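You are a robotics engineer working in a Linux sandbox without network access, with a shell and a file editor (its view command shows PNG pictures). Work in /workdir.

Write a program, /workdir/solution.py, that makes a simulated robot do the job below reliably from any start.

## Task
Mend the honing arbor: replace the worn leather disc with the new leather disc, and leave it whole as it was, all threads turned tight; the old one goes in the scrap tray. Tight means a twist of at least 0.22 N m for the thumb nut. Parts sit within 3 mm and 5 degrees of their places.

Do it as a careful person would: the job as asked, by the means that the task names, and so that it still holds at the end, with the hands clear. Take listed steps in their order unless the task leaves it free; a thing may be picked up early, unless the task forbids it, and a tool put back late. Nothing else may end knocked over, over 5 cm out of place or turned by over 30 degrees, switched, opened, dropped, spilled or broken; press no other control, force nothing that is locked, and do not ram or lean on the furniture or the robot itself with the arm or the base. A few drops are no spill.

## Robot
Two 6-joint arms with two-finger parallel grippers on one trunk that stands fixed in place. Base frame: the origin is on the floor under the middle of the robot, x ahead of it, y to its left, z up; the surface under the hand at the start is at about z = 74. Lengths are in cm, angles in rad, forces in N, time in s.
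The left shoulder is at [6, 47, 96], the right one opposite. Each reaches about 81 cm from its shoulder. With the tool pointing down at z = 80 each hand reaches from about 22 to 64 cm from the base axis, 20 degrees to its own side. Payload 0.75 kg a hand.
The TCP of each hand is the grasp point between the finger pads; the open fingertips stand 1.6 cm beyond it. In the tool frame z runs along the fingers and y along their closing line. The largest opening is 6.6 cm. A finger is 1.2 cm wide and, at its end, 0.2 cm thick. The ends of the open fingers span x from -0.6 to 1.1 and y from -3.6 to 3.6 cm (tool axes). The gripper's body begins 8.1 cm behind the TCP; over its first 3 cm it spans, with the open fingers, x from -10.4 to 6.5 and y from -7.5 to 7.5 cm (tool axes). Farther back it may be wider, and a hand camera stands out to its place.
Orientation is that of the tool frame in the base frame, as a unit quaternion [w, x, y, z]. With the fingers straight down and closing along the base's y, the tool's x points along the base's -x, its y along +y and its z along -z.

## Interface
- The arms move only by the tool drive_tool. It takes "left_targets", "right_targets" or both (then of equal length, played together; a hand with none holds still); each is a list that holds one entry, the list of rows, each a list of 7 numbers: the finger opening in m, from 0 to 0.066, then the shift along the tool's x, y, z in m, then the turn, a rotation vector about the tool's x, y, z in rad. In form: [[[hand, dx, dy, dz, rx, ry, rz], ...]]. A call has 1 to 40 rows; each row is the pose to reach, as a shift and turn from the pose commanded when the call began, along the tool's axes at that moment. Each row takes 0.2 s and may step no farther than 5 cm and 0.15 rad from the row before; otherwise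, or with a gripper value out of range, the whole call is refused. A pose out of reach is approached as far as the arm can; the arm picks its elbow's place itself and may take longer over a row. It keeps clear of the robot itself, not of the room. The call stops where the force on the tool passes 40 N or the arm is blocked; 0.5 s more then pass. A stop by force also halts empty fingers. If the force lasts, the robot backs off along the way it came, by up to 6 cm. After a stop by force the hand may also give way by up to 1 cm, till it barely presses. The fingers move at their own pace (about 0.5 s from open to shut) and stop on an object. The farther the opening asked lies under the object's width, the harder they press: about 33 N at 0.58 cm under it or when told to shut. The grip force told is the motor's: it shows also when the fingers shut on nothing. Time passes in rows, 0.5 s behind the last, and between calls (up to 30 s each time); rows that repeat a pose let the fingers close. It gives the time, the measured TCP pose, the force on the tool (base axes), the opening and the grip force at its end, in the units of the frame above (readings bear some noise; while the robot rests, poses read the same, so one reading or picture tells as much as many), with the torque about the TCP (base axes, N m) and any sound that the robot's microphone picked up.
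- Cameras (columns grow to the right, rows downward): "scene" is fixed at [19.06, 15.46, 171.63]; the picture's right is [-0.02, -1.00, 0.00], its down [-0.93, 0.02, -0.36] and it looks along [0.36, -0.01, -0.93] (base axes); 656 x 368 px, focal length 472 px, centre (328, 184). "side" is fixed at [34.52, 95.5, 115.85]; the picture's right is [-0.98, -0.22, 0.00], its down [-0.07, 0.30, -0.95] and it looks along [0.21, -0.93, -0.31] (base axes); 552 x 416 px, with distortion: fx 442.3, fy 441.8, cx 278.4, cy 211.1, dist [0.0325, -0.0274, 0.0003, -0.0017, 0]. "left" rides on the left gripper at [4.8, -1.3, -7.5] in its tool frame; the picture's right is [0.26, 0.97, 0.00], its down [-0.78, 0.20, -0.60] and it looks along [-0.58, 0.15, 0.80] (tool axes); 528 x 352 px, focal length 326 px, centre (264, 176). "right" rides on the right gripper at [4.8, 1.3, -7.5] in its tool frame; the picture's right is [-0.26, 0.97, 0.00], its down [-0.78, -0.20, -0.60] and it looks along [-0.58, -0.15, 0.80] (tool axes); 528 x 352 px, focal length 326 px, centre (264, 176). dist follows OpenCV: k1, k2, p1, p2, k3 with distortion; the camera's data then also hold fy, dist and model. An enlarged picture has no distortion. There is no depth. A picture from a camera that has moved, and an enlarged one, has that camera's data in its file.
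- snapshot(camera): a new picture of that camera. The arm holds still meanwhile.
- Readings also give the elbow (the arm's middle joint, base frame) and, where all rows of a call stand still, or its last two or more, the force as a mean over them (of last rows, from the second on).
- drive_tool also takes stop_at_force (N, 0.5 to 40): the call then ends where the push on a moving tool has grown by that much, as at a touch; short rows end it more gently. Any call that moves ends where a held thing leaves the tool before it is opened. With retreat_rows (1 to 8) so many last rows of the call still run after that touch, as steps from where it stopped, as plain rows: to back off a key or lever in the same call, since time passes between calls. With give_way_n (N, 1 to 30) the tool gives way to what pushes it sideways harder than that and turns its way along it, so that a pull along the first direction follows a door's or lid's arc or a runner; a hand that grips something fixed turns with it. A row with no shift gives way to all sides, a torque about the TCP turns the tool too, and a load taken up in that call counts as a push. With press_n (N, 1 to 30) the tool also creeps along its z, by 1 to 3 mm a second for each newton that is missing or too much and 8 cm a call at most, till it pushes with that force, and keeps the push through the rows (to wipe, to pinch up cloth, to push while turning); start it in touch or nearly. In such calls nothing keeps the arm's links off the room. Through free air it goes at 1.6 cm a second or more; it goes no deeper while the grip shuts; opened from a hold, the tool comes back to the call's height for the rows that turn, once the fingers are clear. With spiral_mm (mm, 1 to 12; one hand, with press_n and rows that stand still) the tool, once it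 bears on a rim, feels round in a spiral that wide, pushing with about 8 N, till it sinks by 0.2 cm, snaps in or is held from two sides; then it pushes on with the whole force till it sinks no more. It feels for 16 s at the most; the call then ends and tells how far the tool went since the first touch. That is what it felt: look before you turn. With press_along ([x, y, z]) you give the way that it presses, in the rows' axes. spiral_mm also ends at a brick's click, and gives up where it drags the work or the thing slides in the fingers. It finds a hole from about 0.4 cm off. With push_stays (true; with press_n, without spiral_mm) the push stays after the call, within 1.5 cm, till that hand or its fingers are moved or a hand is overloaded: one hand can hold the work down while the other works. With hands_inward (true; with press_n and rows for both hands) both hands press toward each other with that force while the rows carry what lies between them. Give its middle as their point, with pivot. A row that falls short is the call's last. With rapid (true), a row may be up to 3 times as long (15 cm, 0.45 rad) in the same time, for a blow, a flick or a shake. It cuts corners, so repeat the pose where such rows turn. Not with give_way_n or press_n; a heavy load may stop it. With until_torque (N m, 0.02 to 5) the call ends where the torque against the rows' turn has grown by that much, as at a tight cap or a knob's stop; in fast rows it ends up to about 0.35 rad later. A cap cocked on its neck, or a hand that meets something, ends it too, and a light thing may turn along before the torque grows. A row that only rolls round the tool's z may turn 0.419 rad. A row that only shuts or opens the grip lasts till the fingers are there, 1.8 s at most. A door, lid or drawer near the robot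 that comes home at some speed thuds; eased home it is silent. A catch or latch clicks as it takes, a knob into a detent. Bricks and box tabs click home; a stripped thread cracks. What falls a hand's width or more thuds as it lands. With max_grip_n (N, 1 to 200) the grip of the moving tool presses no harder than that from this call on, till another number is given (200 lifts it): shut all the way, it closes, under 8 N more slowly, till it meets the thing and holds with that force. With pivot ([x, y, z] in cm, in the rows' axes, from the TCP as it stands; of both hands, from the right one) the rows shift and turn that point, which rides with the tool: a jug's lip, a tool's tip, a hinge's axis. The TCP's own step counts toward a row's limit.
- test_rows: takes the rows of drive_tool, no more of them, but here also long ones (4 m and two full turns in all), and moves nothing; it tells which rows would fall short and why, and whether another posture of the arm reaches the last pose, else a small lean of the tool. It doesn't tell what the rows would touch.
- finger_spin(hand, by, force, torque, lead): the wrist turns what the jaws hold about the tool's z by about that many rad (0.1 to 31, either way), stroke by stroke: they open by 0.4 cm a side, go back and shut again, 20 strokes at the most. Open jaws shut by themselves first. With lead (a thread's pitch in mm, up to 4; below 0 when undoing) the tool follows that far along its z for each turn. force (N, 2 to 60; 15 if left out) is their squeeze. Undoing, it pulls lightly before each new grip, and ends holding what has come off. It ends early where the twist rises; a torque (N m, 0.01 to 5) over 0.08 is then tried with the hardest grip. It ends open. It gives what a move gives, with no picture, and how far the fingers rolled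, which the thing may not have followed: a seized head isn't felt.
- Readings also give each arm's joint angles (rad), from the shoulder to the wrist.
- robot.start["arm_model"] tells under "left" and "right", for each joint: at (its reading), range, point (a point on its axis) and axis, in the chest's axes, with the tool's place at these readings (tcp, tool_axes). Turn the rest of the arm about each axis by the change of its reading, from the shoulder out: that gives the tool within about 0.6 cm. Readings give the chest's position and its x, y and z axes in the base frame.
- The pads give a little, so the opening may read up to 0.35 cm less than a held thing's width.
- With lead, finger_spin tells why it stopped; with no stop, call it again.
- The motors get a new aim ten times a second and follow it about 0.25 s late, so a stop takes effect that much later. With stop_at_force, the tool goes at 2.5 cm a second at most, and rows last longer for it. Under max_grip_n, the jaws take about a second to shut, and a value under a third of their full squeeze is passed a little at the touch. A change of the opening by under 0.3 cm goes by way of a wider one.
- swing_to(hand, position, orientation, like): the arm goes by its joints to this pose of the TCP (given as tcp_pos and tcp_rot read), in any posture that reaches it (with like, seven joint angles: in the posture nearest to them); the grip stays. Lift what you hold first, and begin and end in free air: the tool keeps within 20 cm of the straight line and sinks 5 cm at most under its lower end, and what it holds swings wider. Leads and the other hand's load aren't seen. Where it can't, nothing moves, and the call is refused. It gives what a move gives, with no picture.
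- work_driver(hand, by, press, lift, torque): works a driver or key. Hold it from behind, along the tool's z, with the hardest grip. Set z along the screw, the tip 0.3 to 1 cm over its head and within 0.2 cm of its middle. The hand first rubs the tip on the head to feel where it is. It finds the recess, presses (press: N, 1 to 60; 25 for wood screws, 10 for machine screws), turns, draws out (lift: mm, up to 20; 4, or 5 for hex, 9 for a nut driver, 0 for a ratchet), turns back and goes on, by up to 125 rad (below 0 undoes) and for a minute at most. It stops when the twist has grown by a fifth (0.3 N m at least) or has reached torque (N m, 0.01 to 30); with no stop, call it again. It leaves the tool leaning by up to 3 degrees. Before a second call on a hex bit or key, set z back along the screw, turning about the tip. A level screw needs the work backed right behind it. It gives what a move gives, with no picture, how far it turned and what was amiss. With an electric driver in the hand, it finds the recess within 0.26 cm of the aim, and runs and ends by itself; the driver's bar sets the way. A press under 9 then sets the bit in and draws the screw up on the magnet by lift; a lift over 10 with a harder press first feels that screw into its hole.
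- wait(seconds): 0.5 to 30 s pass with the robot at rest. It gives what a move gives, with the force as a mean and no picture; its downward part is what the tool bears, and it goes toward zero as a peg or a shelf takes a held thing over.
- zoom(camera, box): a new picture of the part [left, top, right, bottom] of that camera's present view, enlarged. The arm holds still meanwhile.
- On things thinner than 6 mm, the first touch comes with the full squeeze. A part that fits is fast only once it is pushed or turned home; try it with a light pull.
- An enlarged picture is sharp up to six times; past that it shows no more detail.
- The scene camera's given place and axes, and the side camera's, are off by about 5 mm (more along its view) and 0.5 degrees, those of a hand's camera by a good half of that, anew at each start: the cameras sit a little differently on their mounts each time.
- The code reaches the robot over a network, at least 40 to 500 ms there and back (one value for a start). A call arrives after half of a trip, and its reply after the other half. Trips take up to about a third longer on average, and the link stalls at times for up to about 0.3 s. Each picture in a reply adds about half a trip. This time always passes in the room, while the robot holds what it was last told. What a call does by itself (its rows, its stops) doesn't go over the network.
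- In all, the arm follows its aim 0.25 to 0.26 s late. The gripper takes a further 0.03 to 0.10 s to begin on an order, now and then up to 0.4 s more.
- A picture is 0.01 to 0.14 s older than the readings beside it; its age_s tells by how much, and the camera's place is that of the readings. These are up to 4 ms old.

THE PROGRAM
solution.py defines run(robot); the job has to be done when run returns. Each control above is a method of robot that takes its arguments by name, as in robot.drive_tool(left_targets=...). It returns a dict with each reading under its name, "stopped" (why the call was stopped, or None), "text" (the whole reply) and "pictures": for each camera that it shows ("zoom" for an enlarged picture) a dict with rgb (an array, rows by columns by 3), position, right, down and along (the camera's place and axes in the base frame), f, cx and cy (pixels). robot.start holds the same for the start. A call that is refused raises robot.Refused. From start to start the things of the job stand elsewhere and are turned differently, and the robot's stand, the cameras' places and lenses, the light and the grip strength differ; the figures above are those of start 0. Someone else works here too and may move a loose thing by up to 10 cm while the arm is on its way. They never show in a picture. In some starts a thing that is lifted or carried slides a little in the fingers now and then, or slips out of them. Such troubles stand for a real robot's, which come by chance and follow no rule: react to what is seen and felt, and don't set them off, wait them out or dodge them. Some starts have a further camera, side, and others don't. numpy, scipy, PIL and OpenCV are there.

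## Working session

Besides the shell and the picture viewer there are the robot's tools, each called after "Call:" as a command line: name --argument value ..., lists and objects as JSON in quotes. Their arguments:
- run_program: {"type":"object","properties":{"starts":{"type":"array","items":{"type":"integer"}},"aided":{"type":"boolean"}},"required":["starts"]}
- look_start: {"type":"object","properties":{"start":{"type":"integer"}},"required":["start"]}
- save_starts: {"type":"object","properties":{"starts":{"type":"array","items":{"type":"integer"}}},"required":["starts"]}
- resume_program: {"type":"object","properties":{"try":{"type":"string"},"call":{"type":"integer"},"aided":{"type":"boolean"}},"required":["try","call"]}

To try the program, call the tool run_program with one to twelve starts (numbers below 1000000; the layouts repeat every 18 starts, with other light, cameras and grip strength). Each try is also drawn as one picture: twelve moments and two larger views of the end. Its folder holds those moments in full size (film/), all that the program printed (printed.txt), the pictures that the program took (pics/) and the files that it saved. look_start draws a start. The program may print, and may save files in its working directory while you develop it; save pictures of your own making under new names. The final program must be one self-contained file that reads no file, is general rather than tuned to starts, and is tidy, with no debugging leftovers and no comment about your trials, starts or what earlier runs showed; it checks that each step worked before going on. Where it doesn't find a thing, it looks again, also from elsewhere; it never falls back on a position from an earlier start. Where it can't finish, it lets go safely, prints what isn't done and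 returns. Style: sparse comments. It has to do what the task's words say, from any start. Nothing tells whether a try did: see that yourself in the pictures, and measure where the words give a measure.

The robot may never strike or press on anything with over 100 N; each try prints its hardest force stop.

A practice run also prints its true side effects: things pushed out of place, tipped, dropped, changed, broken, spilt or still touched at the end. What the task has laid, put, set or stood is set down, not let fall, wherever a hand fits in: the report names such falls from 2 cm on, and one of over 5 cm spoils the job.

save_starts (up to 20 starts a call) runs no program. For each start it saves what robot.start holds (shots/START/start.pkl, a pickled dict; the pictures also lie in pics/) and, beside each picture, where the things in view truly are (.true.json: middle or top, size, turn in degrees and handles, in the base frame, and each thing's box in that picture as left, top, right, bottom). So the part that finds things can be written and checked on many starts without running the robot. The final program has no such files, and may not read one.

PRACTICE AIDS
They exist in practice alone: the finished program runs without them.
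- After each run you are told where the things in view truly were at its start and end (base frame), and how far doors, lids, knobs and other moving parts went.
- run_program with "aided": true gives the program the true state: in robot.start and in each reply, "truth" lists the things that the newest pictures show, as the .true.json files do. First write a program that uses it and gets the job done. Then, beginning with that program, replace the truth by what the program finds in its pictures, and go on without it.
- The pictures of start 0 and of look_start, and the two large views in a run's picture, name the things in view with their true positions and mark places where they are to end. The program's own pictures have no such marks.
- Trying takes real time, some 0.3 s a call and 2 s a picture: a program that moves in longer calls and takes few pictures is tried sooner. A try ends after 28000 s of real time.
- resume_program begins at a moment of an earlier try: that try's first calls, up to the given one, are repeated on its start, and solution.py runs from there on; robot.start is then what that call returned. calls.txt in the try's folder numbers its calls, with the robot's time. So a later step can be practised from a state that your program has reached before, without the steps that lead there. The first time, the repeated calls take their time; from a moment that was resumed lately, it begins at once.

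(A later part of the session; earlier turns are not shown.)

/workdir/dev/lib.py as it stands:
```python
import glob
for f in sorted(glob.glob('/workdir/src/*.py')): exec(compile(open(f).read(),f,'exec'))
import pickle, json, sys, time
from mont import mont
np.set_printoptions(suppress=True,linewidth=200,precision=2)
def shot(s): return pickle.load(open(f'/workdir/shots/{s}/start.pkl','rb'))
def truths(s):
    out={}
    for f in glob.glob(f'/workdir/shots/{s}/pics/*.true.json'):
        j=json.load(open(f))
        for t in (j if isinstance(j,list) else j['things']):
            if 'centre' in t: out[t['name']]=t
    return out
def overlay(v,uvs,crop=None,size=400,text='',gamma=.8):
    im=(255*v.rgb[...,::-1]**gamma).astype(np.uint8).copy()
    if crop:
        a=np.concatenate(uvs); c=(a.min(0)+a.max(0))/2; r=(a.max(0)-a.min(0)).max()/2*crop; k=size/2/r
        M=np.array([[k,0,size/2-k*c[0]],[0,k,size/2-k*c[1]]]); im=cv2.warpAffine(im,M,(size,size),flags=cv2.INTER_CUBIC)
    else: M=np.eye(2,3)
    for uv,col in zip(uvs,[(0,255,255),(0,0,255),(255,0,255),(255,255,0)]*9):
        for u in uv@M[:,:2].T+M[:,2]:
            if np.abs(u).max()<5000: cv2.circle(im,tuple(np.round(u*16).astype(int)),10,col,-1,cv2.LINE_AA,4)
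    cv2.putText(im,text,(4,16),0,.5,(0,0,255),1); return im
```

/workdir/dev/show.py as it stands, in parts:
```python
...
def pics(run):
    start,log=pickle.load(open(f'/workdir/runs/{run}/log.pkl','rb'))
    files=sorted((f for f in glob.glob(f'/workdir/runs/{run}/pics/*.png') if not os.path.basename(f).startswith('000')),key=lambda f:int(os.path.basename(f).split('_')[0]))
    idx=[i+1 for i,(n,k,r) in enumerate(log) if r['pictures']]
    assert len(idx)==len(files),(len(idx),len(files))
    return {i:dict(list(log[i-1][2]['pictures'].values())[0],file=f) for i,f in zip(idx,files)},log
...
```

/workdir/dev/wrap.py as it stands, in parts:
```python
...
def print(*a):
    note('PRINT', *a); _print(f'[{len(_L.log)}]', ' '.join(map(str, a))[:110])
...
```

```bash
cd /workdir; sed -n '/take_off/,$p' runs/011_start0/notes.txt | grep -v -e move -e nudge | cut -c1-160 | sed 's/leather //; s/locate //' | head -95
```

```text
[16 20s] == take_off thumb nut
[18 29s] arbor [48.43 21.74 73.84] tilt [-0. -0.5] s 0.87 mid [48.43 21.61 88.73] | true [48.2, 21.4, 81.5] y-91 t0
[18 29s] thumb nut [48.39 21.63 87.37] tilt [-0.4 -1.4] s 0.76 mid [48.39 21.6 88.27] | true [48.2, 21.4, 88.4] y-91 t0
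[18 29s] thumb nut [48.33 21.56 87.47] tilt [-0.9 -1.1] s 0.92 mid [48.32 21.54 88.37] | true [48.2, 21.4, 88.4] y-91 t0
[18 29s] thumb nut None | true [48.2, 21.4, 88.4] y-91 t0
[20 32s] arbor [48.26 21.64 73.9 ] tilt [0.1 -0. ] s 0.88 mid [48.3 21.63 88.8 ] | true [48.2, 21.4, 81.5] y-91 t0
[23 38s] trim [-0.01 0.04 -0.01]
[24 39s] grip 0.000 3.270
[26 46s] trim [0.06 -0.08 0.03]
[27 47s] grip 0.000 3.300
[29 55s] trim [0.1 -0.07 0. ]
[30 56s] grip 0.000 3.250
[32 64s] trim [0.13 -0.06 -0.05]
[33 66s] grip 0.000 3.240
[35 74s] trim [0.12 -0.06 -0.12]
[36 75s] grip 0.000 3.270
[38 83s] trim [0.08 -0.1 -0.23]
[39 85s] grip 0.000 3.290
[43 96s] trim [-0.01 0.01 -0.08]
[44 97s] grip 0.000 3.290
[46 105s] trim [0. -0.06 -0.12]
[47 107s] grip 0.000 3.310
[51 113s] thumb nut [48.32 21.63 90.46] tilt [-2.9 1.3] s 0.96 mid [48.27 21.65 91.36] | true [48.3, 21.4, 91.3] y61 t3
[51 113s] == park left
[53 117s] thumb nut [33.48 19.94 79.09] tilt [-0.1 0.6] s 0.94 mid [33.48 19.95 79.99] | true [33.4, 19.7, 79.8] y50 t1
[53 117s] == set_down left
[55 122s] grip 6.600 6.580
[57 125s] thumb nut [33.5 19.92 74.24] tilt [0.1 0.2] s 0.98 mid [33.5 19.93 75.14] | true [33.6, 19.6, 74.9] y50 t0
[57 125s] == take_off flange
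[59 129s] arbor [48.42 21.79 73.83] tilt [0.1 -0.7] s 0.91 mid [48.45 21.62 88.73] | true [48.3, 21.4, 81.5] y-91 t0
[59 129s] flange [48.46 21.68 86.19] tilt [-0.5 -1.5] s 0.90 mid [48.46 21.67 86.74] | true [48.3, 21.4, 86.9] y-91 t0
[61 131s] arbor [48.32 21.6 73.85] tilt [0. 0.1] s 0.87 mid [48.32 21.62 88.75] | true [48.3, 21.4, 81.5] y-91 t0
[62 134s] trim [-0.02 0.02 -0.05]
[63 136s] grip 0.000 3.670
[65 139s] flange [48.4 21.54 90.1 ] tilt [-0.1 -0.5] s 0.99 mid [48.4 21.54 90.65] | true [48.3, 21.4, 90.8] y-91 t0
[65 139s] == park left
[67 143s] flange [36.42 12.36 78.9 ] tilt [-0. -0.1] s 0.82 mid [36.42 12.36 79.45] | true [36.3, 12.1, 79.6] y-108 t0
[67 143s] == set_down left
[69 148s] grip 6.600 6.550
[71 150s] flange [36.48 12.43 73.83] tilt [-0.2 -0.5] s 0.97 mid [36.48 12.42 74.38] | true [36.4, 12.2, 74.5] y-108 t0
[71 150s] == take_off felt disc
[73 154s] arbor [48.47 21.74 73.67] tilt [0.1 -0. ] s 0.88 mid [48.49 21.74 88.57] | true [48.3, 21.4, 81.5] y-91 t0
[73 154s] felt disc [48.48 21.73 84.27] tilt [0.7 0.1] s 0.86 mid [48.5 21.74 85.17] | true [48.3, 21.4, 85.5] y-91 t0
[75 157s] arbor [48.33 21.63 73.69] tilt [0.2 -0. ] s 0.72 mid [48.38 21.63 88.59] | true [48.3, 21.4, 81.5] y-91 t0
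[77 162s] trim [0.04 0. -0.08]
[78 164s] grip 0.000 4.680
[80 166s] felt disc [48.33 21.7 90.07] tilt [1.9 -0.7] s 1.00 mid [48.36 21.69 90.97] | true [48.2, 21.5, 91.2] y-91 t0
[80 166s] == park left
[82 171s] felt disc [29.05 27.4 79.1 ] tilt [0.2 -0. ] s 1.00 mid [29.05 27.4 80. ] | true [28.8, 27.2, 80.2] y-100 t2
[82 171s] == set_down left
[84 176s] grip 6.600 6.610
[86 179s] felt disc [28.91 27.33 73.69] tilt [2.3 -0.6] s 0.99 mid [28.94 27.32 74.59] | true [28.8, 27.2, 74.9] y-100 t0
[86 179s] == take_off worn disc
[88 183s] arbor [48.38 21.77 73.87] tilt [0.1 -0.4] s 0.96 mid [48.42 21.65 88.77] | true [48.3, 21.4, 81.5] y-91 t0
[88 183s] worn disc [48.4 21.71 82.47] tilt [-0.5 -0.5] s 0.93 mid [48.39 21.7 83.47] | true [48.3, 21.5, 83.6] y-91 t0
[90 186s] arbor [48.31 21.65 73.75] tilt [0. 0.1] s 0.83 mid [48.32 21.67 88.65] | true [48.3, 21.4, 81.5] y-91 t0
[91 190s] trim [-0.04 -0.07 -0.01]
[92 191s] grip 0.000 5.480
[94 195s] worn disc [48.23 21.68 90.1 ] tilt [0.9 0.2] s 0.92 mid [48.25 21.68 91.1 ] | true [48.1, 21.5, 91.3] y-92 t1
[94 195s] == park left right
[96 199s] worn disc [29. 5.15 78.99] tilt [0.1 -0.3] s 0.94 mid [29. 5.15 79.99] | true [28.7, 4.9, 80.2] y-121 t0
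[96 199s] == set_down left
[98 203s] grip 6.600 6.610
[100 206s] worn disc [28.87 5.11 73.74] tilt [-0.3 0.4] s 0.96 mid [28.87 5.11 74.74] | true [28.7, 4.8, 75.0] y-122 t0
[100 206s] == put_on new disc
[100 206s] == pick_up left new disc
[100 206s] grasp [0. 0.]
[102 212s] new disc [44.33 42.7 74.48] tilt [-12.8 -0.9] s 1.00 mid [44.11 42.68 75.46] | true [44.0, 42.8, 75.6] y67 t13
[103 215s] trim [0. -0.02 0.08]
[104 215s] new disc [44.35 42.73 74.44] tilt [-12.6 -0.6] s 0.99 mid [44.13 42.72 75.42] | true [44.0, 42.8, 75.6] y67 t13
[105 218s] grip 0.000 5.340
[107 220s] new disc [44.42 42.7 77.51] tilt [-12.5 -0.3] s 0.99 mid [44.2 42.7 78.49] | true [44.0, 42.8, 78.6] y67 t13
[109 224s] new disc [44.14 14.87 90.89] tilt [0.6 0.2] s 1.00 mid [44.15 14.87 91.89] | true [44.0, 14.6, 92.1] y41 t1
[109 224s] arbor [48.38 21.83 73.85] tilt [0.4 -0.6] s 0.89 mid [48.48 21.66 88.75] | true [48.3, 21.4, 81.5] y-91 t0
[109 224s] == thread_on
[115 236s] trim [0. -0.01 0. ]
[116 236s] new disc [48.47 21.63 89.11] tilt [-0.2 0. ] s 1.00 mid [48.46 21.63 90.11] | true [48.3, 21.5, 90.3] y41 t1
[116 236s] hover [0.06 -0.05 0.51] [0.32 0.01 2.36] tilt [-0.2 0.6] s 1.00 | true [48.3, 21.5, 90.3] y41 t1 [48.3, 21.4, 81.5] y-91 t0
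[117 238s] dip [-0.04 -0.03 -0.38]
[118 242s] seat [0.01 -0.06 0.15]
[119 243s] grip 6.600 6.600
[121 246s] arbor [48.39 21.76 73.86] tilt [-0.1 -0.8] s 0.93 mid [48.36 21.54 88.75] | true [48.3, 21.4, 81.5] y-91 t0
[121 246s] new disc [48.38 21.63 82.46] tilt [-0.1 -0.7] s 0.91 mid [48.37 21.62 83.46] | true [48.2, 21.4, 83.6] y42 t0
[121 246s] == put_on felt disc
[121 246s] == pick_up left felt disc
[121 246s] grasp [0. 0.]
[123 250s] felt disc [28.88 27.41 73.71] tilt [2.2 -0.9] s 0.97 mid [28.91 27.4 74.61] | true [28.8, 27.2, 74.9] y-100 t0
[124 254s] trim [0.01 0. 0.03]
[125 254s] felt disc [28.96 27.39 73.76] tilt [1.9 -0.5] s 0.93 mid [28.99 27.39 74.66] | true [28.8, 27.2, 74.9] y-100 t0
[126 255s] grip 0.000 4.650
[128 258s] felt disc [29.04 27.45 76.87] tilt [1.9 -0.4] s 0.99 mid [29.07 27.45 77.77] | true [28.8, 27.3, 78.0] y-100 t0
[130 262s] felt disc [44.17 14.78 91.1 ] tilt [2.7 -0.3] s 0.98 mid [44.22 14.78 91.99] | true [44.0, 14.6, 92.2] y-92 t1
[130 262s] arbor None | true [48.3, 21.4, 81.5] y-91 t0
[131 262s] felt disc [44.17 14.78 91.1 ] tilt [2.7 -0.3] s 0.98 mid [44.21 14.78 92. ] | true [44.0, 14.6, 92.3] y-92 t1
[131 262s] search arbor None | true [48.3, 21.4, 81.5] y-91 t0
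```

```bash
cd /workdir && grep -E "^\[(13[0-9]|22[0-9]) " runs/011_start0/notes.txt | grep -v -e nudge | cut -c1-160 | sed 's/leather //; s/locate //' | head -40; cd dev; cat > t15.py <<'E'
from show import *
for run in ('011_start0','011_start1'):
  P,log=pics(run); last=None
  for i,(n,k,r) in enumerate(log):
    if 'left_tcp_pos' in r and i>126:
        t=[t for t in r['truth'] if t['name']=='felt disc']
        if t and i%9==0: print(i+1,r['time'],r['left_gripper_width'],np.array(t[0]['centre'])-r['left_tcp_pos'],t[0]['tilt'])
E
python3 t15.py; python3 show.py 011_start0 107 136
```

```text
[130 262s] felt disc [44.17 14.78 91.1 ] tilt [2.7 -0.3] s 0.98 mid [44.22 14.78 91.99] | true [44.0, 14.6, 92.2] y-92 t1
[130 262s] arbor None | true [48.3, 21.4, 81.5] y-91 t0
[131 262s] felt disc [44.17 14.78 91.1 ] tilt [2.7 -0.3] s 0.98 mid [44.21 14.78 92. ] | true [44.0, 14.6, 92.3] y-92 t1
[131 262s] search arbor None | true [48.3, 21.4, 81.5] y-91 t0
[132 262s] search arbor None | true [48.3, 21.4, 81.5] y-91 t0
[133 266s] move l [25.1 30.9 103. ] err [0.02 0.01 0.22] lean 0
[134 266s] felt disc [24.97 31.07 101.06] tilt [1.8 -0.1] s 0.99 mid [25. 31.07 101.96] | true [24.6, 30.8, 102.1] y-101 t1
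[134 266s] search arbor None | true [48.3, 21.4, 81.5] y-91 t0
[135 269s] move l [30.5 42. 103. ] err [-0.04 0.04 0.13] lean 0
[136 269s] felt disc [30.18 42.17 100.94] tilt [2.5 0.9] s 1.00 mid [30.22 42.18 101.84] | true [30.1, 41.9, 101.9] y-72 t0
[136 269s] search arbor None | true [48.3, 21.4, 81.5] y-91 t0
[137 269s] search arbor [48.61 21.54 73.75] tilt [-0.4 -0.4] s 0.96 mid [48.51 21.45 88.65] | true [48.3, 21.4, 81.5] y-91 t0
[138 274s] move l [44.8 14.5 93.2] err [0.05 0.1 0.01] lean 0
[139 274s] felt disc [44.54 14.79 91.07] tilt [2.8 -0.6] s 0.98 mid [44.59 14.78 91.97] | true [44.4, 14.6, 92.2] y-91 t1
[139 274s] arbor None | true [48.3, 21.4, 81.5] y-91 t0
[220 410s] felt disc [44.73 14.87 89.83] tilt [2. -0.6] s 0.98 mid [44.76 14.86 90.73] | true [44.6, 14.7, 91.0] y-105 t0
[220 410s] arbor None | true [48.3, 21.4, 81.5] y-91 t0
[220 410s] PRINT Trouble: the arbor is not to be found
[220 410s] == put_on felt disc
[221 413s] move l [44.4 14.5 93.2] err [0.04 0.05 -0.26] lean 0
[222 413s] felt disc [44.24 14.79 90.06] tilt [2.1 -0.7] s 0.98 mid [44.27 14.78 90.96] | true [44.1, 14.6, 91.2] y-105 t0
[222 413s] arbor None | true [48.3, 21.4, 81.5] y-91 t0
[223 413s] felt disc [44.23 14.79 90.05] tilt [2.3 -0.9] s 0.97 mid [44.26 14.78 90.95] | true [44.0, 14.6, 91.2] y-105 t0
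[223 413s] search arbor None | true [48.3, 21.4, 81.5] y-91 t0
[224 413s] search arbor None | true [48.3, 21.4, 81.5] y-91 t0
[225 417s] move l [25.1 30.9 103. ] err [-0.1 0.14 0.09] lean 0
[226 417s] felt disc [24.79 31.2 100.01] tilt [1.1 -0.3] s 1.00 mid [24.81 31.19 100.91] | true [24.5, 30.9, 100.9] y-115 t1
[226 417s] search arbor [48.16 21.84 73.85] tilt [-0.2 -0.2] s 0.79 mid [48.11 21.77 88.75] | true [48.3, 21.4, 81.5] y-91 t0
[227 421s] move l [44.3 14.8 93.3] err [0.02 0.17 -0.01] lean 0
[228 421s] felt disc [44.11 15.16 90.15] tilt [1.8 -0.7] s 0.98 mid [44.14 15.15 91.05] | true [43.9, 14.9, 91.3] y-105 t0
[228 421s] arbor None | true [48.3, 21.4, 81.5] y-91 t0
[229 424s] STOP drive_tool stopped in row 10 (left hand): the held thing left the tool; the commanded pose is now the measured one
[229 424s] PRINT Trouble: the left arm stopped in row 10 (left hand): the held thing left the tool; the commanded pose is now the measured one
[229 424s] PRINT Not done: put on the felt disc; put on the flange; put on the thumb nut; tighten the thumb nut; lay the worn disc in the scrap tray
[229 424s] == withdraw left
163 315.3 4.57 [-0.59 -0.11 -1.18] 0
172 330.5 4.52 [-0.31 -0.01 -1.59] 1
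208 390.1 4.52 [-0.38 -0.08 -1.76] 0
217 406.1 4.52 [-0.6  -0.25 -1.97] 1
145 294.2 5.46 [-18.23   6.07 -16.54] 0
154 309.4 5.46 [-18.53   6.18 -16.68] 0
163 324.0 5.46 [-18.48   6.04 -16.75] 0
181 354.8 5.41 [-18.26   6.04 -16.65] 0
190 369.7 5.41 [-18.2    6.19 -16.78] 0
199 384.2 5.4 [-18.21   6.15 -16.56] 0
226 429.1 5.4 [-18.31   6.21 -16.58] 0
235 447.6 6.58 [ 0.83 -2.44 -6.52] 0
244 462.7 4.63 [-0.67 -0.53 -1.2 ] 0
253 476.6 4.63 [-1.   -0.77 -1.18] 1
262 491.1 4.63 [-1.33 -0.67 -1.17] 1
298 553.6 4.63 [-0.72 -0.35 -1.26] 2
307 570.1 4.63 [-1.09 -0.9  -1.1 ] 1
379 697.0 6.6 [ -4.71 -19.8  -28.8 ] 0
12
```

View /workdir/dev/m.png

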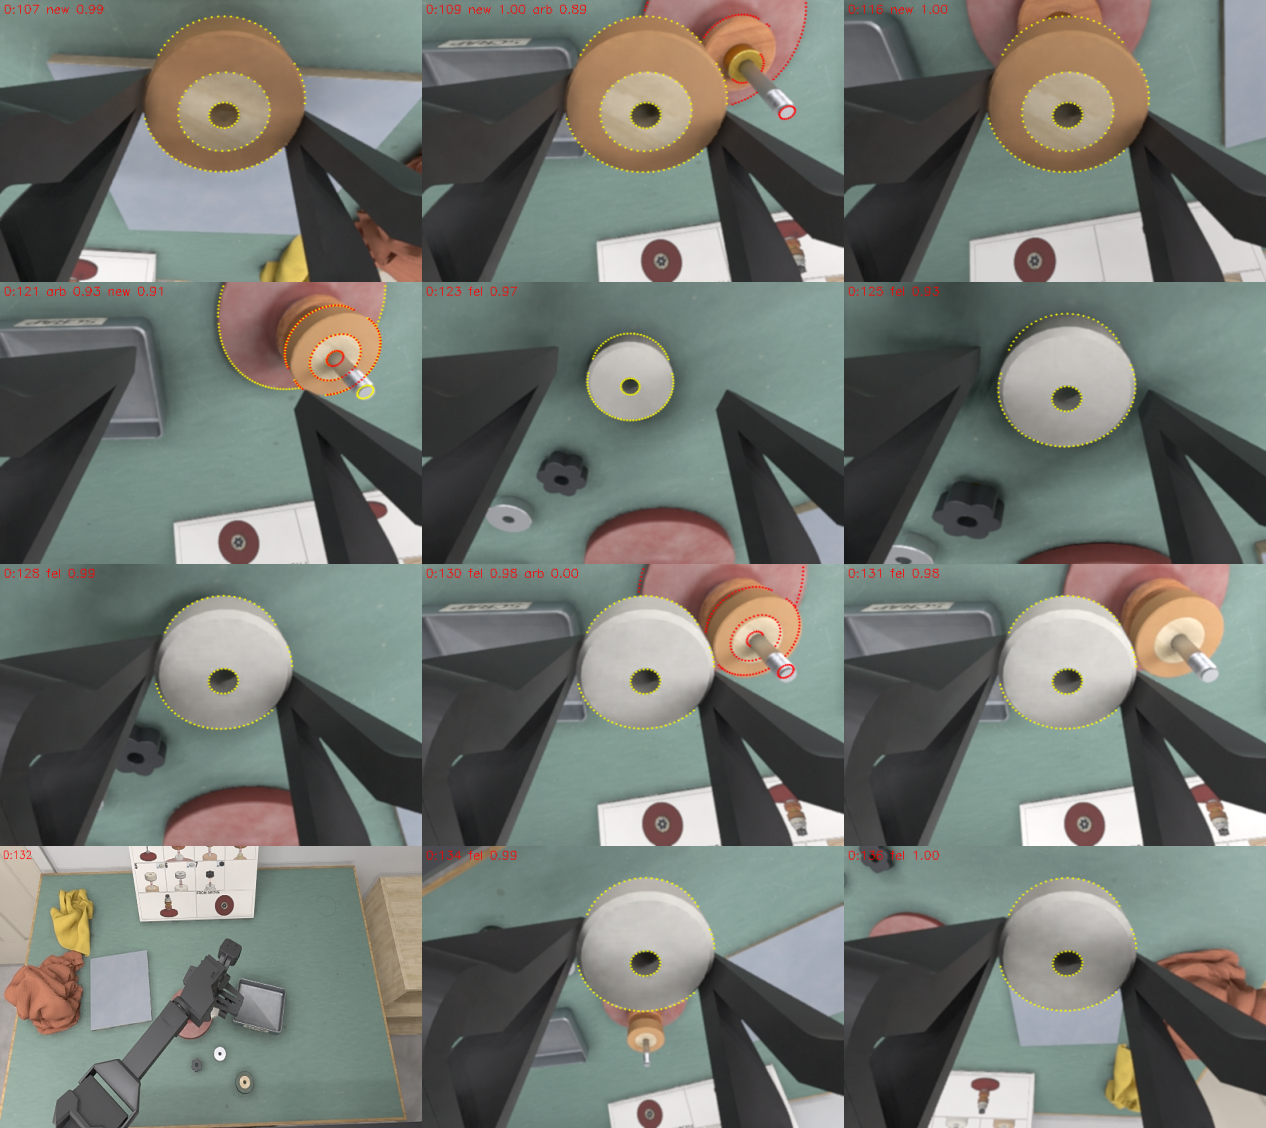

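```bash
cd /workdir && wc -l src/*.py dev/wrap.py && cat src/a_geom.py src/b_models.py
```

```text
  121 src/a_geom.py
   94 src/b_models.py
  183 src/c_view.py
  255 src/d_arm.py
  459 src/e_job.py
   69 dev/wrap.py
 1181 total
"""Replace the worn leather disc of the honing arbor. Lengths are in cm, angles in rad."""
from copy import copy
from dataclasses import dataclass
from functools import cached_property

import cv2
import numpy as np
from scipy.spatial.transform import Rotation

UP = np.array([0.0, 0.0, 1.0])
DOWN = np.diag([-1.0, 1.0, -1.0])
TABLE = 74.0
TABLE_TONE = np.float32([-0.7, -0.21, -0.09])
BOARD_TONE = (-0.6, 0.25), (0.03, 0.25), (0.14, 0.35)
OPEN = 6.6
TIP = np.array([0.25, 0.0, 1.71])
SPINDLE_TOP = 14.9
BORE = 0.52
LOBE = np.pi / 3
TURNS = 6
THREAD = 0.9
TIGHT = 0.22


@dataclass(frozen=True)
class Thing:
    """tone bounds its brightness, redness and blueness, as logarithms relative to the table's."""
    name: str
    radius: float
    height: float
    tone: tuple = ()
    seat: float = 0.0
    chamfer: float = 0.12
    core: float = 0.0
    grip: float = 2.3


ARBOR = Thing("arbor", 7.5, 15.3, ((-1.5, 0.4), (0.4, 1.5), (-0.1, 0.4)))
TRAY = Thing("scrap tray", 10.3, 3.5, ((-1.2, 0.2), (0.03, 0.35), (0.04, 0.4)))
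REEDED = Thing("reeded disc", 2.9, 1.8, seat=5.2, chamfer=0.3)
WORN = Thing("worn leather disc", 2.8, 2.0, ((-2.0, -0.15), (-0.3, 0.25), (-0.3, 0.2)), 8.6, core=1.58)
NEW = Thing("new leather disc", 2.8, 2.0, ((-0.9, 0.7), (0.33, 1.0), (-0.8, -0.1)), 8.6, core=1.58)
FELT = Thing("felt disc", 2.4, 1.8, ((0.0, 1.2), (0.08, 0.4), (-0.1, 0.2)), 10.6, grip=2.25)
FLANGE = Thing("flange", 1.9, 1.1, ((-2.0, 1.0), (0.03, 0.4), (0.0, 0.4)), 12.4, 0.08, grip=2.0)
NUT = Thing("thumb nut", 1.7, 1.8, ((-2.5, -0.3), (0.03, 0.4), (0.0, 0.4)), 13.5, 0.05, grip=2.3)


class Trouble(Exception):
    """A step did not work."""


@dataclass
class Pose:
    p: np.ndarray
    R: np.ndarray
    score: float = 0.0

    def __matmul__(self, other):
        return Pose(self.p + self.R @ other.p, self.R @ other.R)

    def inverse(self):
        return Pose(-self.R.T @ self.p, self.R.T)

    def apply(self, points):
        return points @ self.R.T + self.p

    def shifted(self, by):
        return Pose(self.p + by, self.R)

    @property
    def axis(self):
        return self.R[:, 2]


def upright(p, yaw=0.0):
    return Pose(np.array(p, float), rotation(UP * yaw))


def norm(v):
    return np.linalg.norm(v, axis=-1)


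def unit(v):
    return v / np.maximum(norm(v), 1e-9)[..., None]


def rotation(vector):
    return cv2.Rodrigues(np.array(vector, float))[0]


def rotation_vector(R):
    w = np.array([R[2, 1] - R[1, 2], R[0, 2] - R[2, 0], R[1, 0] - R[0, 1]]) / 2
    return unit(w) * np.arctan2(norm(w), (np.trace(R) - 1) / 2)


def angle(a, b):
    return np.arctan2(norm(np.cross(a, b)), a @ b)


def aligning(a, b):
    """The least rotation that takes direction a to direction b."""
    return rotation(unit(np.cross(a, b)) * angle(a, b))


def flat(v):
    return v * np.array([1.0, 1.0, 0.0])


def heading(v):
    return np.arctan2(v[1], v[0])


def wrap(a, period=2 * np.pi):
    return (a + period / 2) % period - period / 2


def circle(n):
    a = np.linspace(0, 2 * np.pi, n, endpoint=False)
    return np.c_[np.cos(a), np.sin(a), np.zeros(n)]


# ---- Outlines. A model maps the eye's place to the visible edge points and their tangents.

def ring(radius, z, n, eye=None, side=0):
    out = circle(n)
    if side:
        out = out[side * (out @ eye - radius) > 0]
    return out * radius + UP * z, np.cross(UP, out)


def lobes(z, eye, side, span):
    a = (np.arange(6)[:, None] * LOBE + np.linspace(-span, span, 11) * LOBE).ravel()

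    def at(a):
        r = 1.4 + 0.3 * np.abs(np.cos(3 * a))
        return np.c_[r * np.cos(a), r * np.sin(a), np.full(len(a), z)]

    points, tangents = at(a), unit(at(a + 1e-3) - at(a))
    facing = side * np.sum((eye - points) * np.cross(tangents, UP), axis=1) > 0
    facing &= side * (unit(points * [1, 1, 0]) @ unit(eye * [1, 1, 0])) > -0.1
    return points[facing], tangents[facing]


def unhidden(edges, eye, cylinders):
    points, tangents = (np.concatenate(a) for a in zip(*edges))
    rays, seen = eye - points, np.ones(len(points), bool)
    nearest = -np.sum(points[:, :2] * rays[:, :2], axis=1) / np.sum(rays[:, :2] ** 2, axis=1)
    for radius, low, high in cylinders:
        enter = np.maximum((low - points[:, 2]) / rays[:, 2], 0)
        leave = (high - points[:, 2]) / rays[:, 2]
        closest = points + np.clip(nearest, enter, leave)[:, None] * rays
        seen &= (leave <= enter) | (norm(closest[:, :2]) > radius - 0.02)
    return points[seen], tangents[seen]


def part_edges(part, eye, z=0.0):
    top = z + part.height
    edges = [ring(BORE, top, 24)]
    if part is NUT:
        return edges + [lobes(top - part.chamfer, eye, -1, 0.42), lobes(z + 0.6, eye, 1, 0.3)]
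    if part.core:
        edges.append(ring(part.core, top, 40))
    return edges + [ring(part.radius, top - part.chamfer, 80, eye, -1),
                    ring(part.radius, z + part.chamfer, 80, eye, 1)]


def part_model(part):
    return lambda eye: unhidden(part_edges(part, eye), eye, [])


def arbor_model(stack):
    def model(eye):
        edges = [ring(ARBOR.radius - 0.05, 1.4, 140, eye, -1), ring(ARBOR.radius, 0.15, 140, eye, 1)]
        solids = [(REEDED.radius, REEDED.seat, REEDED.seat + REEDED.height), (0.5, 0, SPINDLE_TOP)]
        for part in stack:
            edges += part_edges(part, eye, part.seat)
            solids.append((part.radius, part.seat, part.seat + part.height - part.chamfer))
        if not stack:
            edges += part_edges(REEDED, eye, REEDED.seat)[1:] + [ring(1.2, WORN.seat - 0.05, 40, eye, -1)]
        if NUT not in stack:
            edges.append(ring(0.39, SPINDLE_TOP, 24))
        return unhidden(edges, eye, solids)
    return model


def finger_lines(width, side):
    """Start, direction and length of the three edges that outline a fingertip."""
    flip, y = np.array([1, side, 1]), width / 2 + 0.02
    return [(flip * [-0.267, y, TIP[2]], flip * [-0.245, 0.05, -1], 2.3),
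            (flip * [-0.267, y, TIP[2]], flip * [1.0, 0, 0], 1.04),
            (flip * [0.77, y + 0.08, TIP[2]], flip * [0.245, 0.32, -1], 2.0)]


def finger_model(width):
    edges = [(start + np.linspace(0.15, length - 0.15, 12)[:, None] * way, np.tile(way, (12, 1)))
             for side in (-1, 1) for start, way, length in finger_lines(width, side)]
    return lambda eye: unhidden(edges, eye, [])


def tray_model(eye):
    edges = []
    for out, half, length in (([1, 0, 0], 8.0, 5.0), ([0, 1, 0], 6.5, 6.5)):
        for out in (np.array(out, float), -np.array(out, float)):
            along = np.cross(UP, out)
            edges.append((out * (half - 0.1) + UP * 3.5 + np.linspace(-length, length, 20)[:, None] * along,
                          np.tile(along, (20, 1))))
    return unhidden(edges, eye, [])


def face(thing):
    """Points of a thing's upper side that show its colour."""
    radius, z = {ARBOR: (6.0, 1.8), TRAY: (3.5, 2.0), NUT: (1.1, NUT.height)}.get(thing, (0.8 * thing.radius, thing.height))
    return circle(32) * radius + UP * z
```

```bash
cd /workdir && cat src/c_view.py
```

```text
# ---- Pictures

class View:
    MARGIN = 70

    def __init__(self, picture):
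        u, _, v = np.linalg.svd(np.column_stack([picture[k] for k in ("right", "down", "along")]))
        self.camera = Pose(np.array(picture["position"], float), u @ v)
        self.tool = None
        self.f, self.centre = picture["f"], np.array([picture["cx"], picture["cy"]]) - 0.5
        self.rgb = np.asarray(picture["rgb"], np.float32) / 255
        lab = cv2.cvtColor(self.rgb, cv2.COLOR_RGB2Lab) * np.float32([1, 1.5, 1.5])
        self.lab = cv2.GaussianBlur(lab, (0, 0), 0.8)
        self.size = np.array(lab.shape[1::-1])
        self.clear = np.zeros(lab.shape[:2], np.uint8)
        self.clear[3:-3, 3:-3] = 1

    def pixels(self, points):
        local = (points - self.camera.p) @ self.camera.R
        return local[..., :2] / np.maximum(local[..., 2:], 0.1) * self.f + self.centre

    def cells(self, uv):
        uv = np.clip(np.round(uv), 0, self.size - 1).astype(int)
        return uv[..., 1], uv[..., 0]

    def shows(self, uv):
        return self.clear[self.cells(uv)] > 0

    def cover(self, points):
        """Leave out the part of the picture behind the hull of these points."""
        hull = cv2.convexHull(np.round(self.pixels(points)).astype(np.int32))
        cv2.fillConvexPoly(self.clear, hull, 0)
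        cv2.polylines(self.clear, [hull], True, 0, 7)

    @cached_property
    def tones(self):
        red, green, blue = np.log(cv2.GaussianBlur(self.rgb, (0, 0), 1.2) + 0.02).transpose(2, 0, 1)
        tones = np.dstack([green, red - green, blue - green]) - TABLE_TONE
        for _ in range(2):
            sample = tones[::4, ::4][is_table(tones[::4, ::4])]
            tones -= np.median(sample, axis=0) if len(sample) > 50 else 0
        return tones

    def bare(self, points):
        """Whether the empty table is seen at or behind these points."""
        uv = self.pixels(points)
        return self.shows(uv) & is_table(self.tones[self.cells(uv)])

    def looks_flat(self, points):
        """Whether the table or a blue-grey board is seen behind these points, so that nothing stands there."""
        uv = self.pixels(points)
        return self.bare(points) | self.shows(uv) & within(self.tones[self.cells(uv)], BOARD_TONE)

    def tone_fits(self, thing, pose):
        uv = self.pixels(pose.apply(face(thing)))
        tones = self.tones[self.cells(uv[self.shows(uv)])]
        return len(tones) >= 4 and within(tones, thing.tone).mean() >= 0.5

    def lies_free(self, thing, pose):
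        """Tells a thing from a drawing or a larger patch of its colour, by what is round it."""
        uv = self.pixels(pose.apply(circle(24) * (thing.radius + 1.5)))
        tones = self.tones[self.cells(uv[self.shows(uv)])]
        if len(tones) < 8:
            return False
        return is_table(tones).mean() > 0.6 or (thing is not TRAY and np.median(tones[:, 0]) < 0.25)

    @cached_property
    def edges(self):
        """Edge strength from 0 to 1, for eight directions of the edge's normal."""
        gx, gy = (cv2.Sobel(self.lab, cv2.CV_32F, i, 1 - i, scale=1 / 8) for i in (1, 0))
        xx, xy, yy = (np.einsum("ijk,ijk->ij", a, b) for a, b in ((gx, gx), (gx, gy), (gy, gy)))
        maps = []
        for c, s, _ in circle(16)[:8].tolist():
            across = np.abs(c * c * xx + 2 * c * s * xy + s * s * yy)
            strength = np.clip((np.sqrt(across) - 1.5 * np.sqrt(np.abs(xx + yy - across))) / 3, 0, 1)
            strength = cv2.GaussianBlur(cv2.dilate(strength, np.ones((3, 3))), (0, 0), 1.5)
            maps.append(np.pad(np.where(self.clear, strength, np.float32(0.2)), self.MARGIN, constant_values=0.2))
        return maps

    def outline(self, model, pose):
        points, tangents = model(pose.inverse().apply(self.camera.p))
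        uv = self.pixels(pose.apply(points))
        along = unit(self.pixels(pose.apply(points + 0.01 * tangents)) - uv)
        return points, uv, along[:, ::-1] * [1, -1]

    def slide(self, model, pose, reach):
        """Shift the pose across the line of sight, by up to reach, to where its outline fits best."""
        points, uv, normals = self.outline(model, pose)
        depth = np.median((pose.apply(points) - self.camera.p) @ self.camera.axis)
        r = int(np.clip(reach * self.f / max(depth, 1), 2, self.MARGIN))
        total = np.zeros((2 * r + 1, 2 * r + 1), np.float32)
        inside = np.all((uv >= 0) & (uv < self.size), axis=1)
        bins = np.round(np.arctan2(normals[inside, 1], normals[inside, 0]) * 8 / np.pi).astype(int) % 8
        for k, row, col in zip(bins, *np.add(self.cells(uv[inside]), self.MARGIN)):
            total += self.edges[k][row - r:row + r + 1, col - r:col + r + 1]
        shift = np.array(np.unravel_index(total.argmax(), total.shape))[::-1] - r
        return Pose(pose.p + self.camera.R[:, :2] @ shift * depth / self.f, pose.R, total.max() / len(uv))

    def nearest_edges(self, uv, normals, reach):
        steps = np.arange(-reach - 1, reach + 1.1, 0.5)
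        at = (uv[:, None] + steps[:, None] * normals[:, None]).astype(np.float32)
        profile = cv2.remap(self.lab, at[..., 0], at[..., 1], cv2.INTER_CUBIC, borderMode=cv2.BORDER_REPLICATE)
        slope = norm(profile[:, 2:] - profile[:, :-2])
        a, b, c, steps = slope[:, :-2], slope[:, 1:-1], slope[:, 2:], steps[2:-2]
        merit = np.where((b >= a) & (b > c), np.sqrt(b) * np.exp(-(steps / reach) ** 2), 0)
        peak = np.arange(len(uv)), merit.argmax(axis=1)
        a, b, c, found = a[peak], b[peak], c[peak], merit[peak] > 0
        offset = np.where(found, steps[peak[1]] + 0.25 * (a - c) / np.minimum(a - 2 * b + c, -1e-6), 0)
        return uv + offset[:, None] * normals, found * np.clip((b - 0.7) / 2, 0, 1)

    def fit(self, model, guess, spread, reaches=(14, 10, 6, 4, 3, 2), in_sight=0.5):
        """Pull the outline onto the picture's edges. spread: how far the guess may be off, in shift and turn."""
        spread, x = np.array(spread, float), np.zeros(6)

        def posed(x):
            return Pose(guess.p + x[:3], rotation(x[3:]) @ guess.R)

        def misfit(x):
            return np.sum((self.pixels(posed(x).apply(points)) - goals) * normals, axis=1)

        for reach in reaches:
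            outline = self.outline(model, posed(x))
            points, uv, normals = (a[self.shows(outline[1])] for a in outline)
            if len(points) < 0.3 * len(outline[0]):
                return Pose(guess.p, guess.R)
            goals, contrast = self.nearest_edges(uv, normals, reach)
            for _ in range(3):
                error = misfit(x)
                jacobian = np.column_stack([(misfit(x + 1e-4 * e) - error) / 1e-4 for e in np.eye(6)])
                weighted = jacobian.T * contrast / (1 + (error / (0.3 * reach)) ** 2) ** 2 / (0.5 * reach) ** 2
                x -= np.linalg.solve(weighted @ jacobian + np.diag(spread ** -2), weighted @ error + x / spread ** 2)
        result = posed(x)
        matched = np.sum(np.minimum(3 * contrast, 1) * (np.abs(misfit(x)) < 1.2))
        result.score = matched / max(len(points), in_sight * len(outline[0]))
        return result

    def locate(self, thing, model, guess, shift, tilt):
        """The thing's pose near a guess, or None."""
        period = LOBE if thing in (NUT, ARBOR) else 0
        starts = [Pose(guess.p, guess.R @ rotation(UP * turn)) for turn in np.unique(np.arange(3) * period / 3)]
        if tilt > 0.2:
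            starts += [Pose(start.p, rotation(way * tilt) @ start.R) for start in starts for way in circle(4)]
        spread = [*np.ones(3) * shift, tilt, tilt, 0.2]
        fits = [self.fit(model, self.slide(model, start, 1.5 * spread[0]), spread) for start in starts]
        return best(fit for fit in fits if fit.score > 0.5 and self.tone_fits(thing, fit))

    def search(self, thing, model):
        """The thing's pose anywhere on the table, or None."""
        spots = table_grid(5.0)
        guesses = []
        for spot in spots[self.shows(self.pixels(spots))]:
            if self.bare(spot + face(thing)).all() and thing.radius > 5:
                continue
            for yaw in np.arange(0, np.pi, 0.13) if thing is TRAY else [0]:
                guess = self.slide(model, upright(spot, yaw), 3.5)
                if self.tone_fits(thing, guess) and self.lies_free(thing, guess):
                    guesses.append(guess)
        fits = []
        for guess in sorted(guesses, key=lambda pose: -pose.score)[:8]:
            ray = guess.p - self.camera.p
            guess = Pose(self.camera.p + ray * (TABLE - self.camera.p[2]) / ray[2], guess.R)
            tilt = 0.06 if thing.radius > 5 else 0.2
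            fits.append(self.fit(model, self.slide(model, guess, 1), [2, 2, 1, tilt, tilt, 0.2], (8, 6, 4, 3, 2), 1))
        return best(fit for fit in fits if fit.score > 0.72 and abs(fit.p[2] - TABLE) < 3.5 and self.tone_fits(thing, fit))


def within(tones, bounds):
    low, high = np.array(bounds).T
    return np.all((tones > low) & (tones < high), axis=-1)


def is_table(tones):
    return (np.abs(tones[..., 0] + 0.1) < 0.6) & (norm(tones[..., 1:]) < 0.14)


def table_grid(step):
    return np.array([[x, y, TABLE] for x in np.arange(20, 80, step) for y in np.arange(-70, 70, step)])


def best(poses):
    return max(filter(None, poses), key=lambda pose: pose.score, default=None)
```

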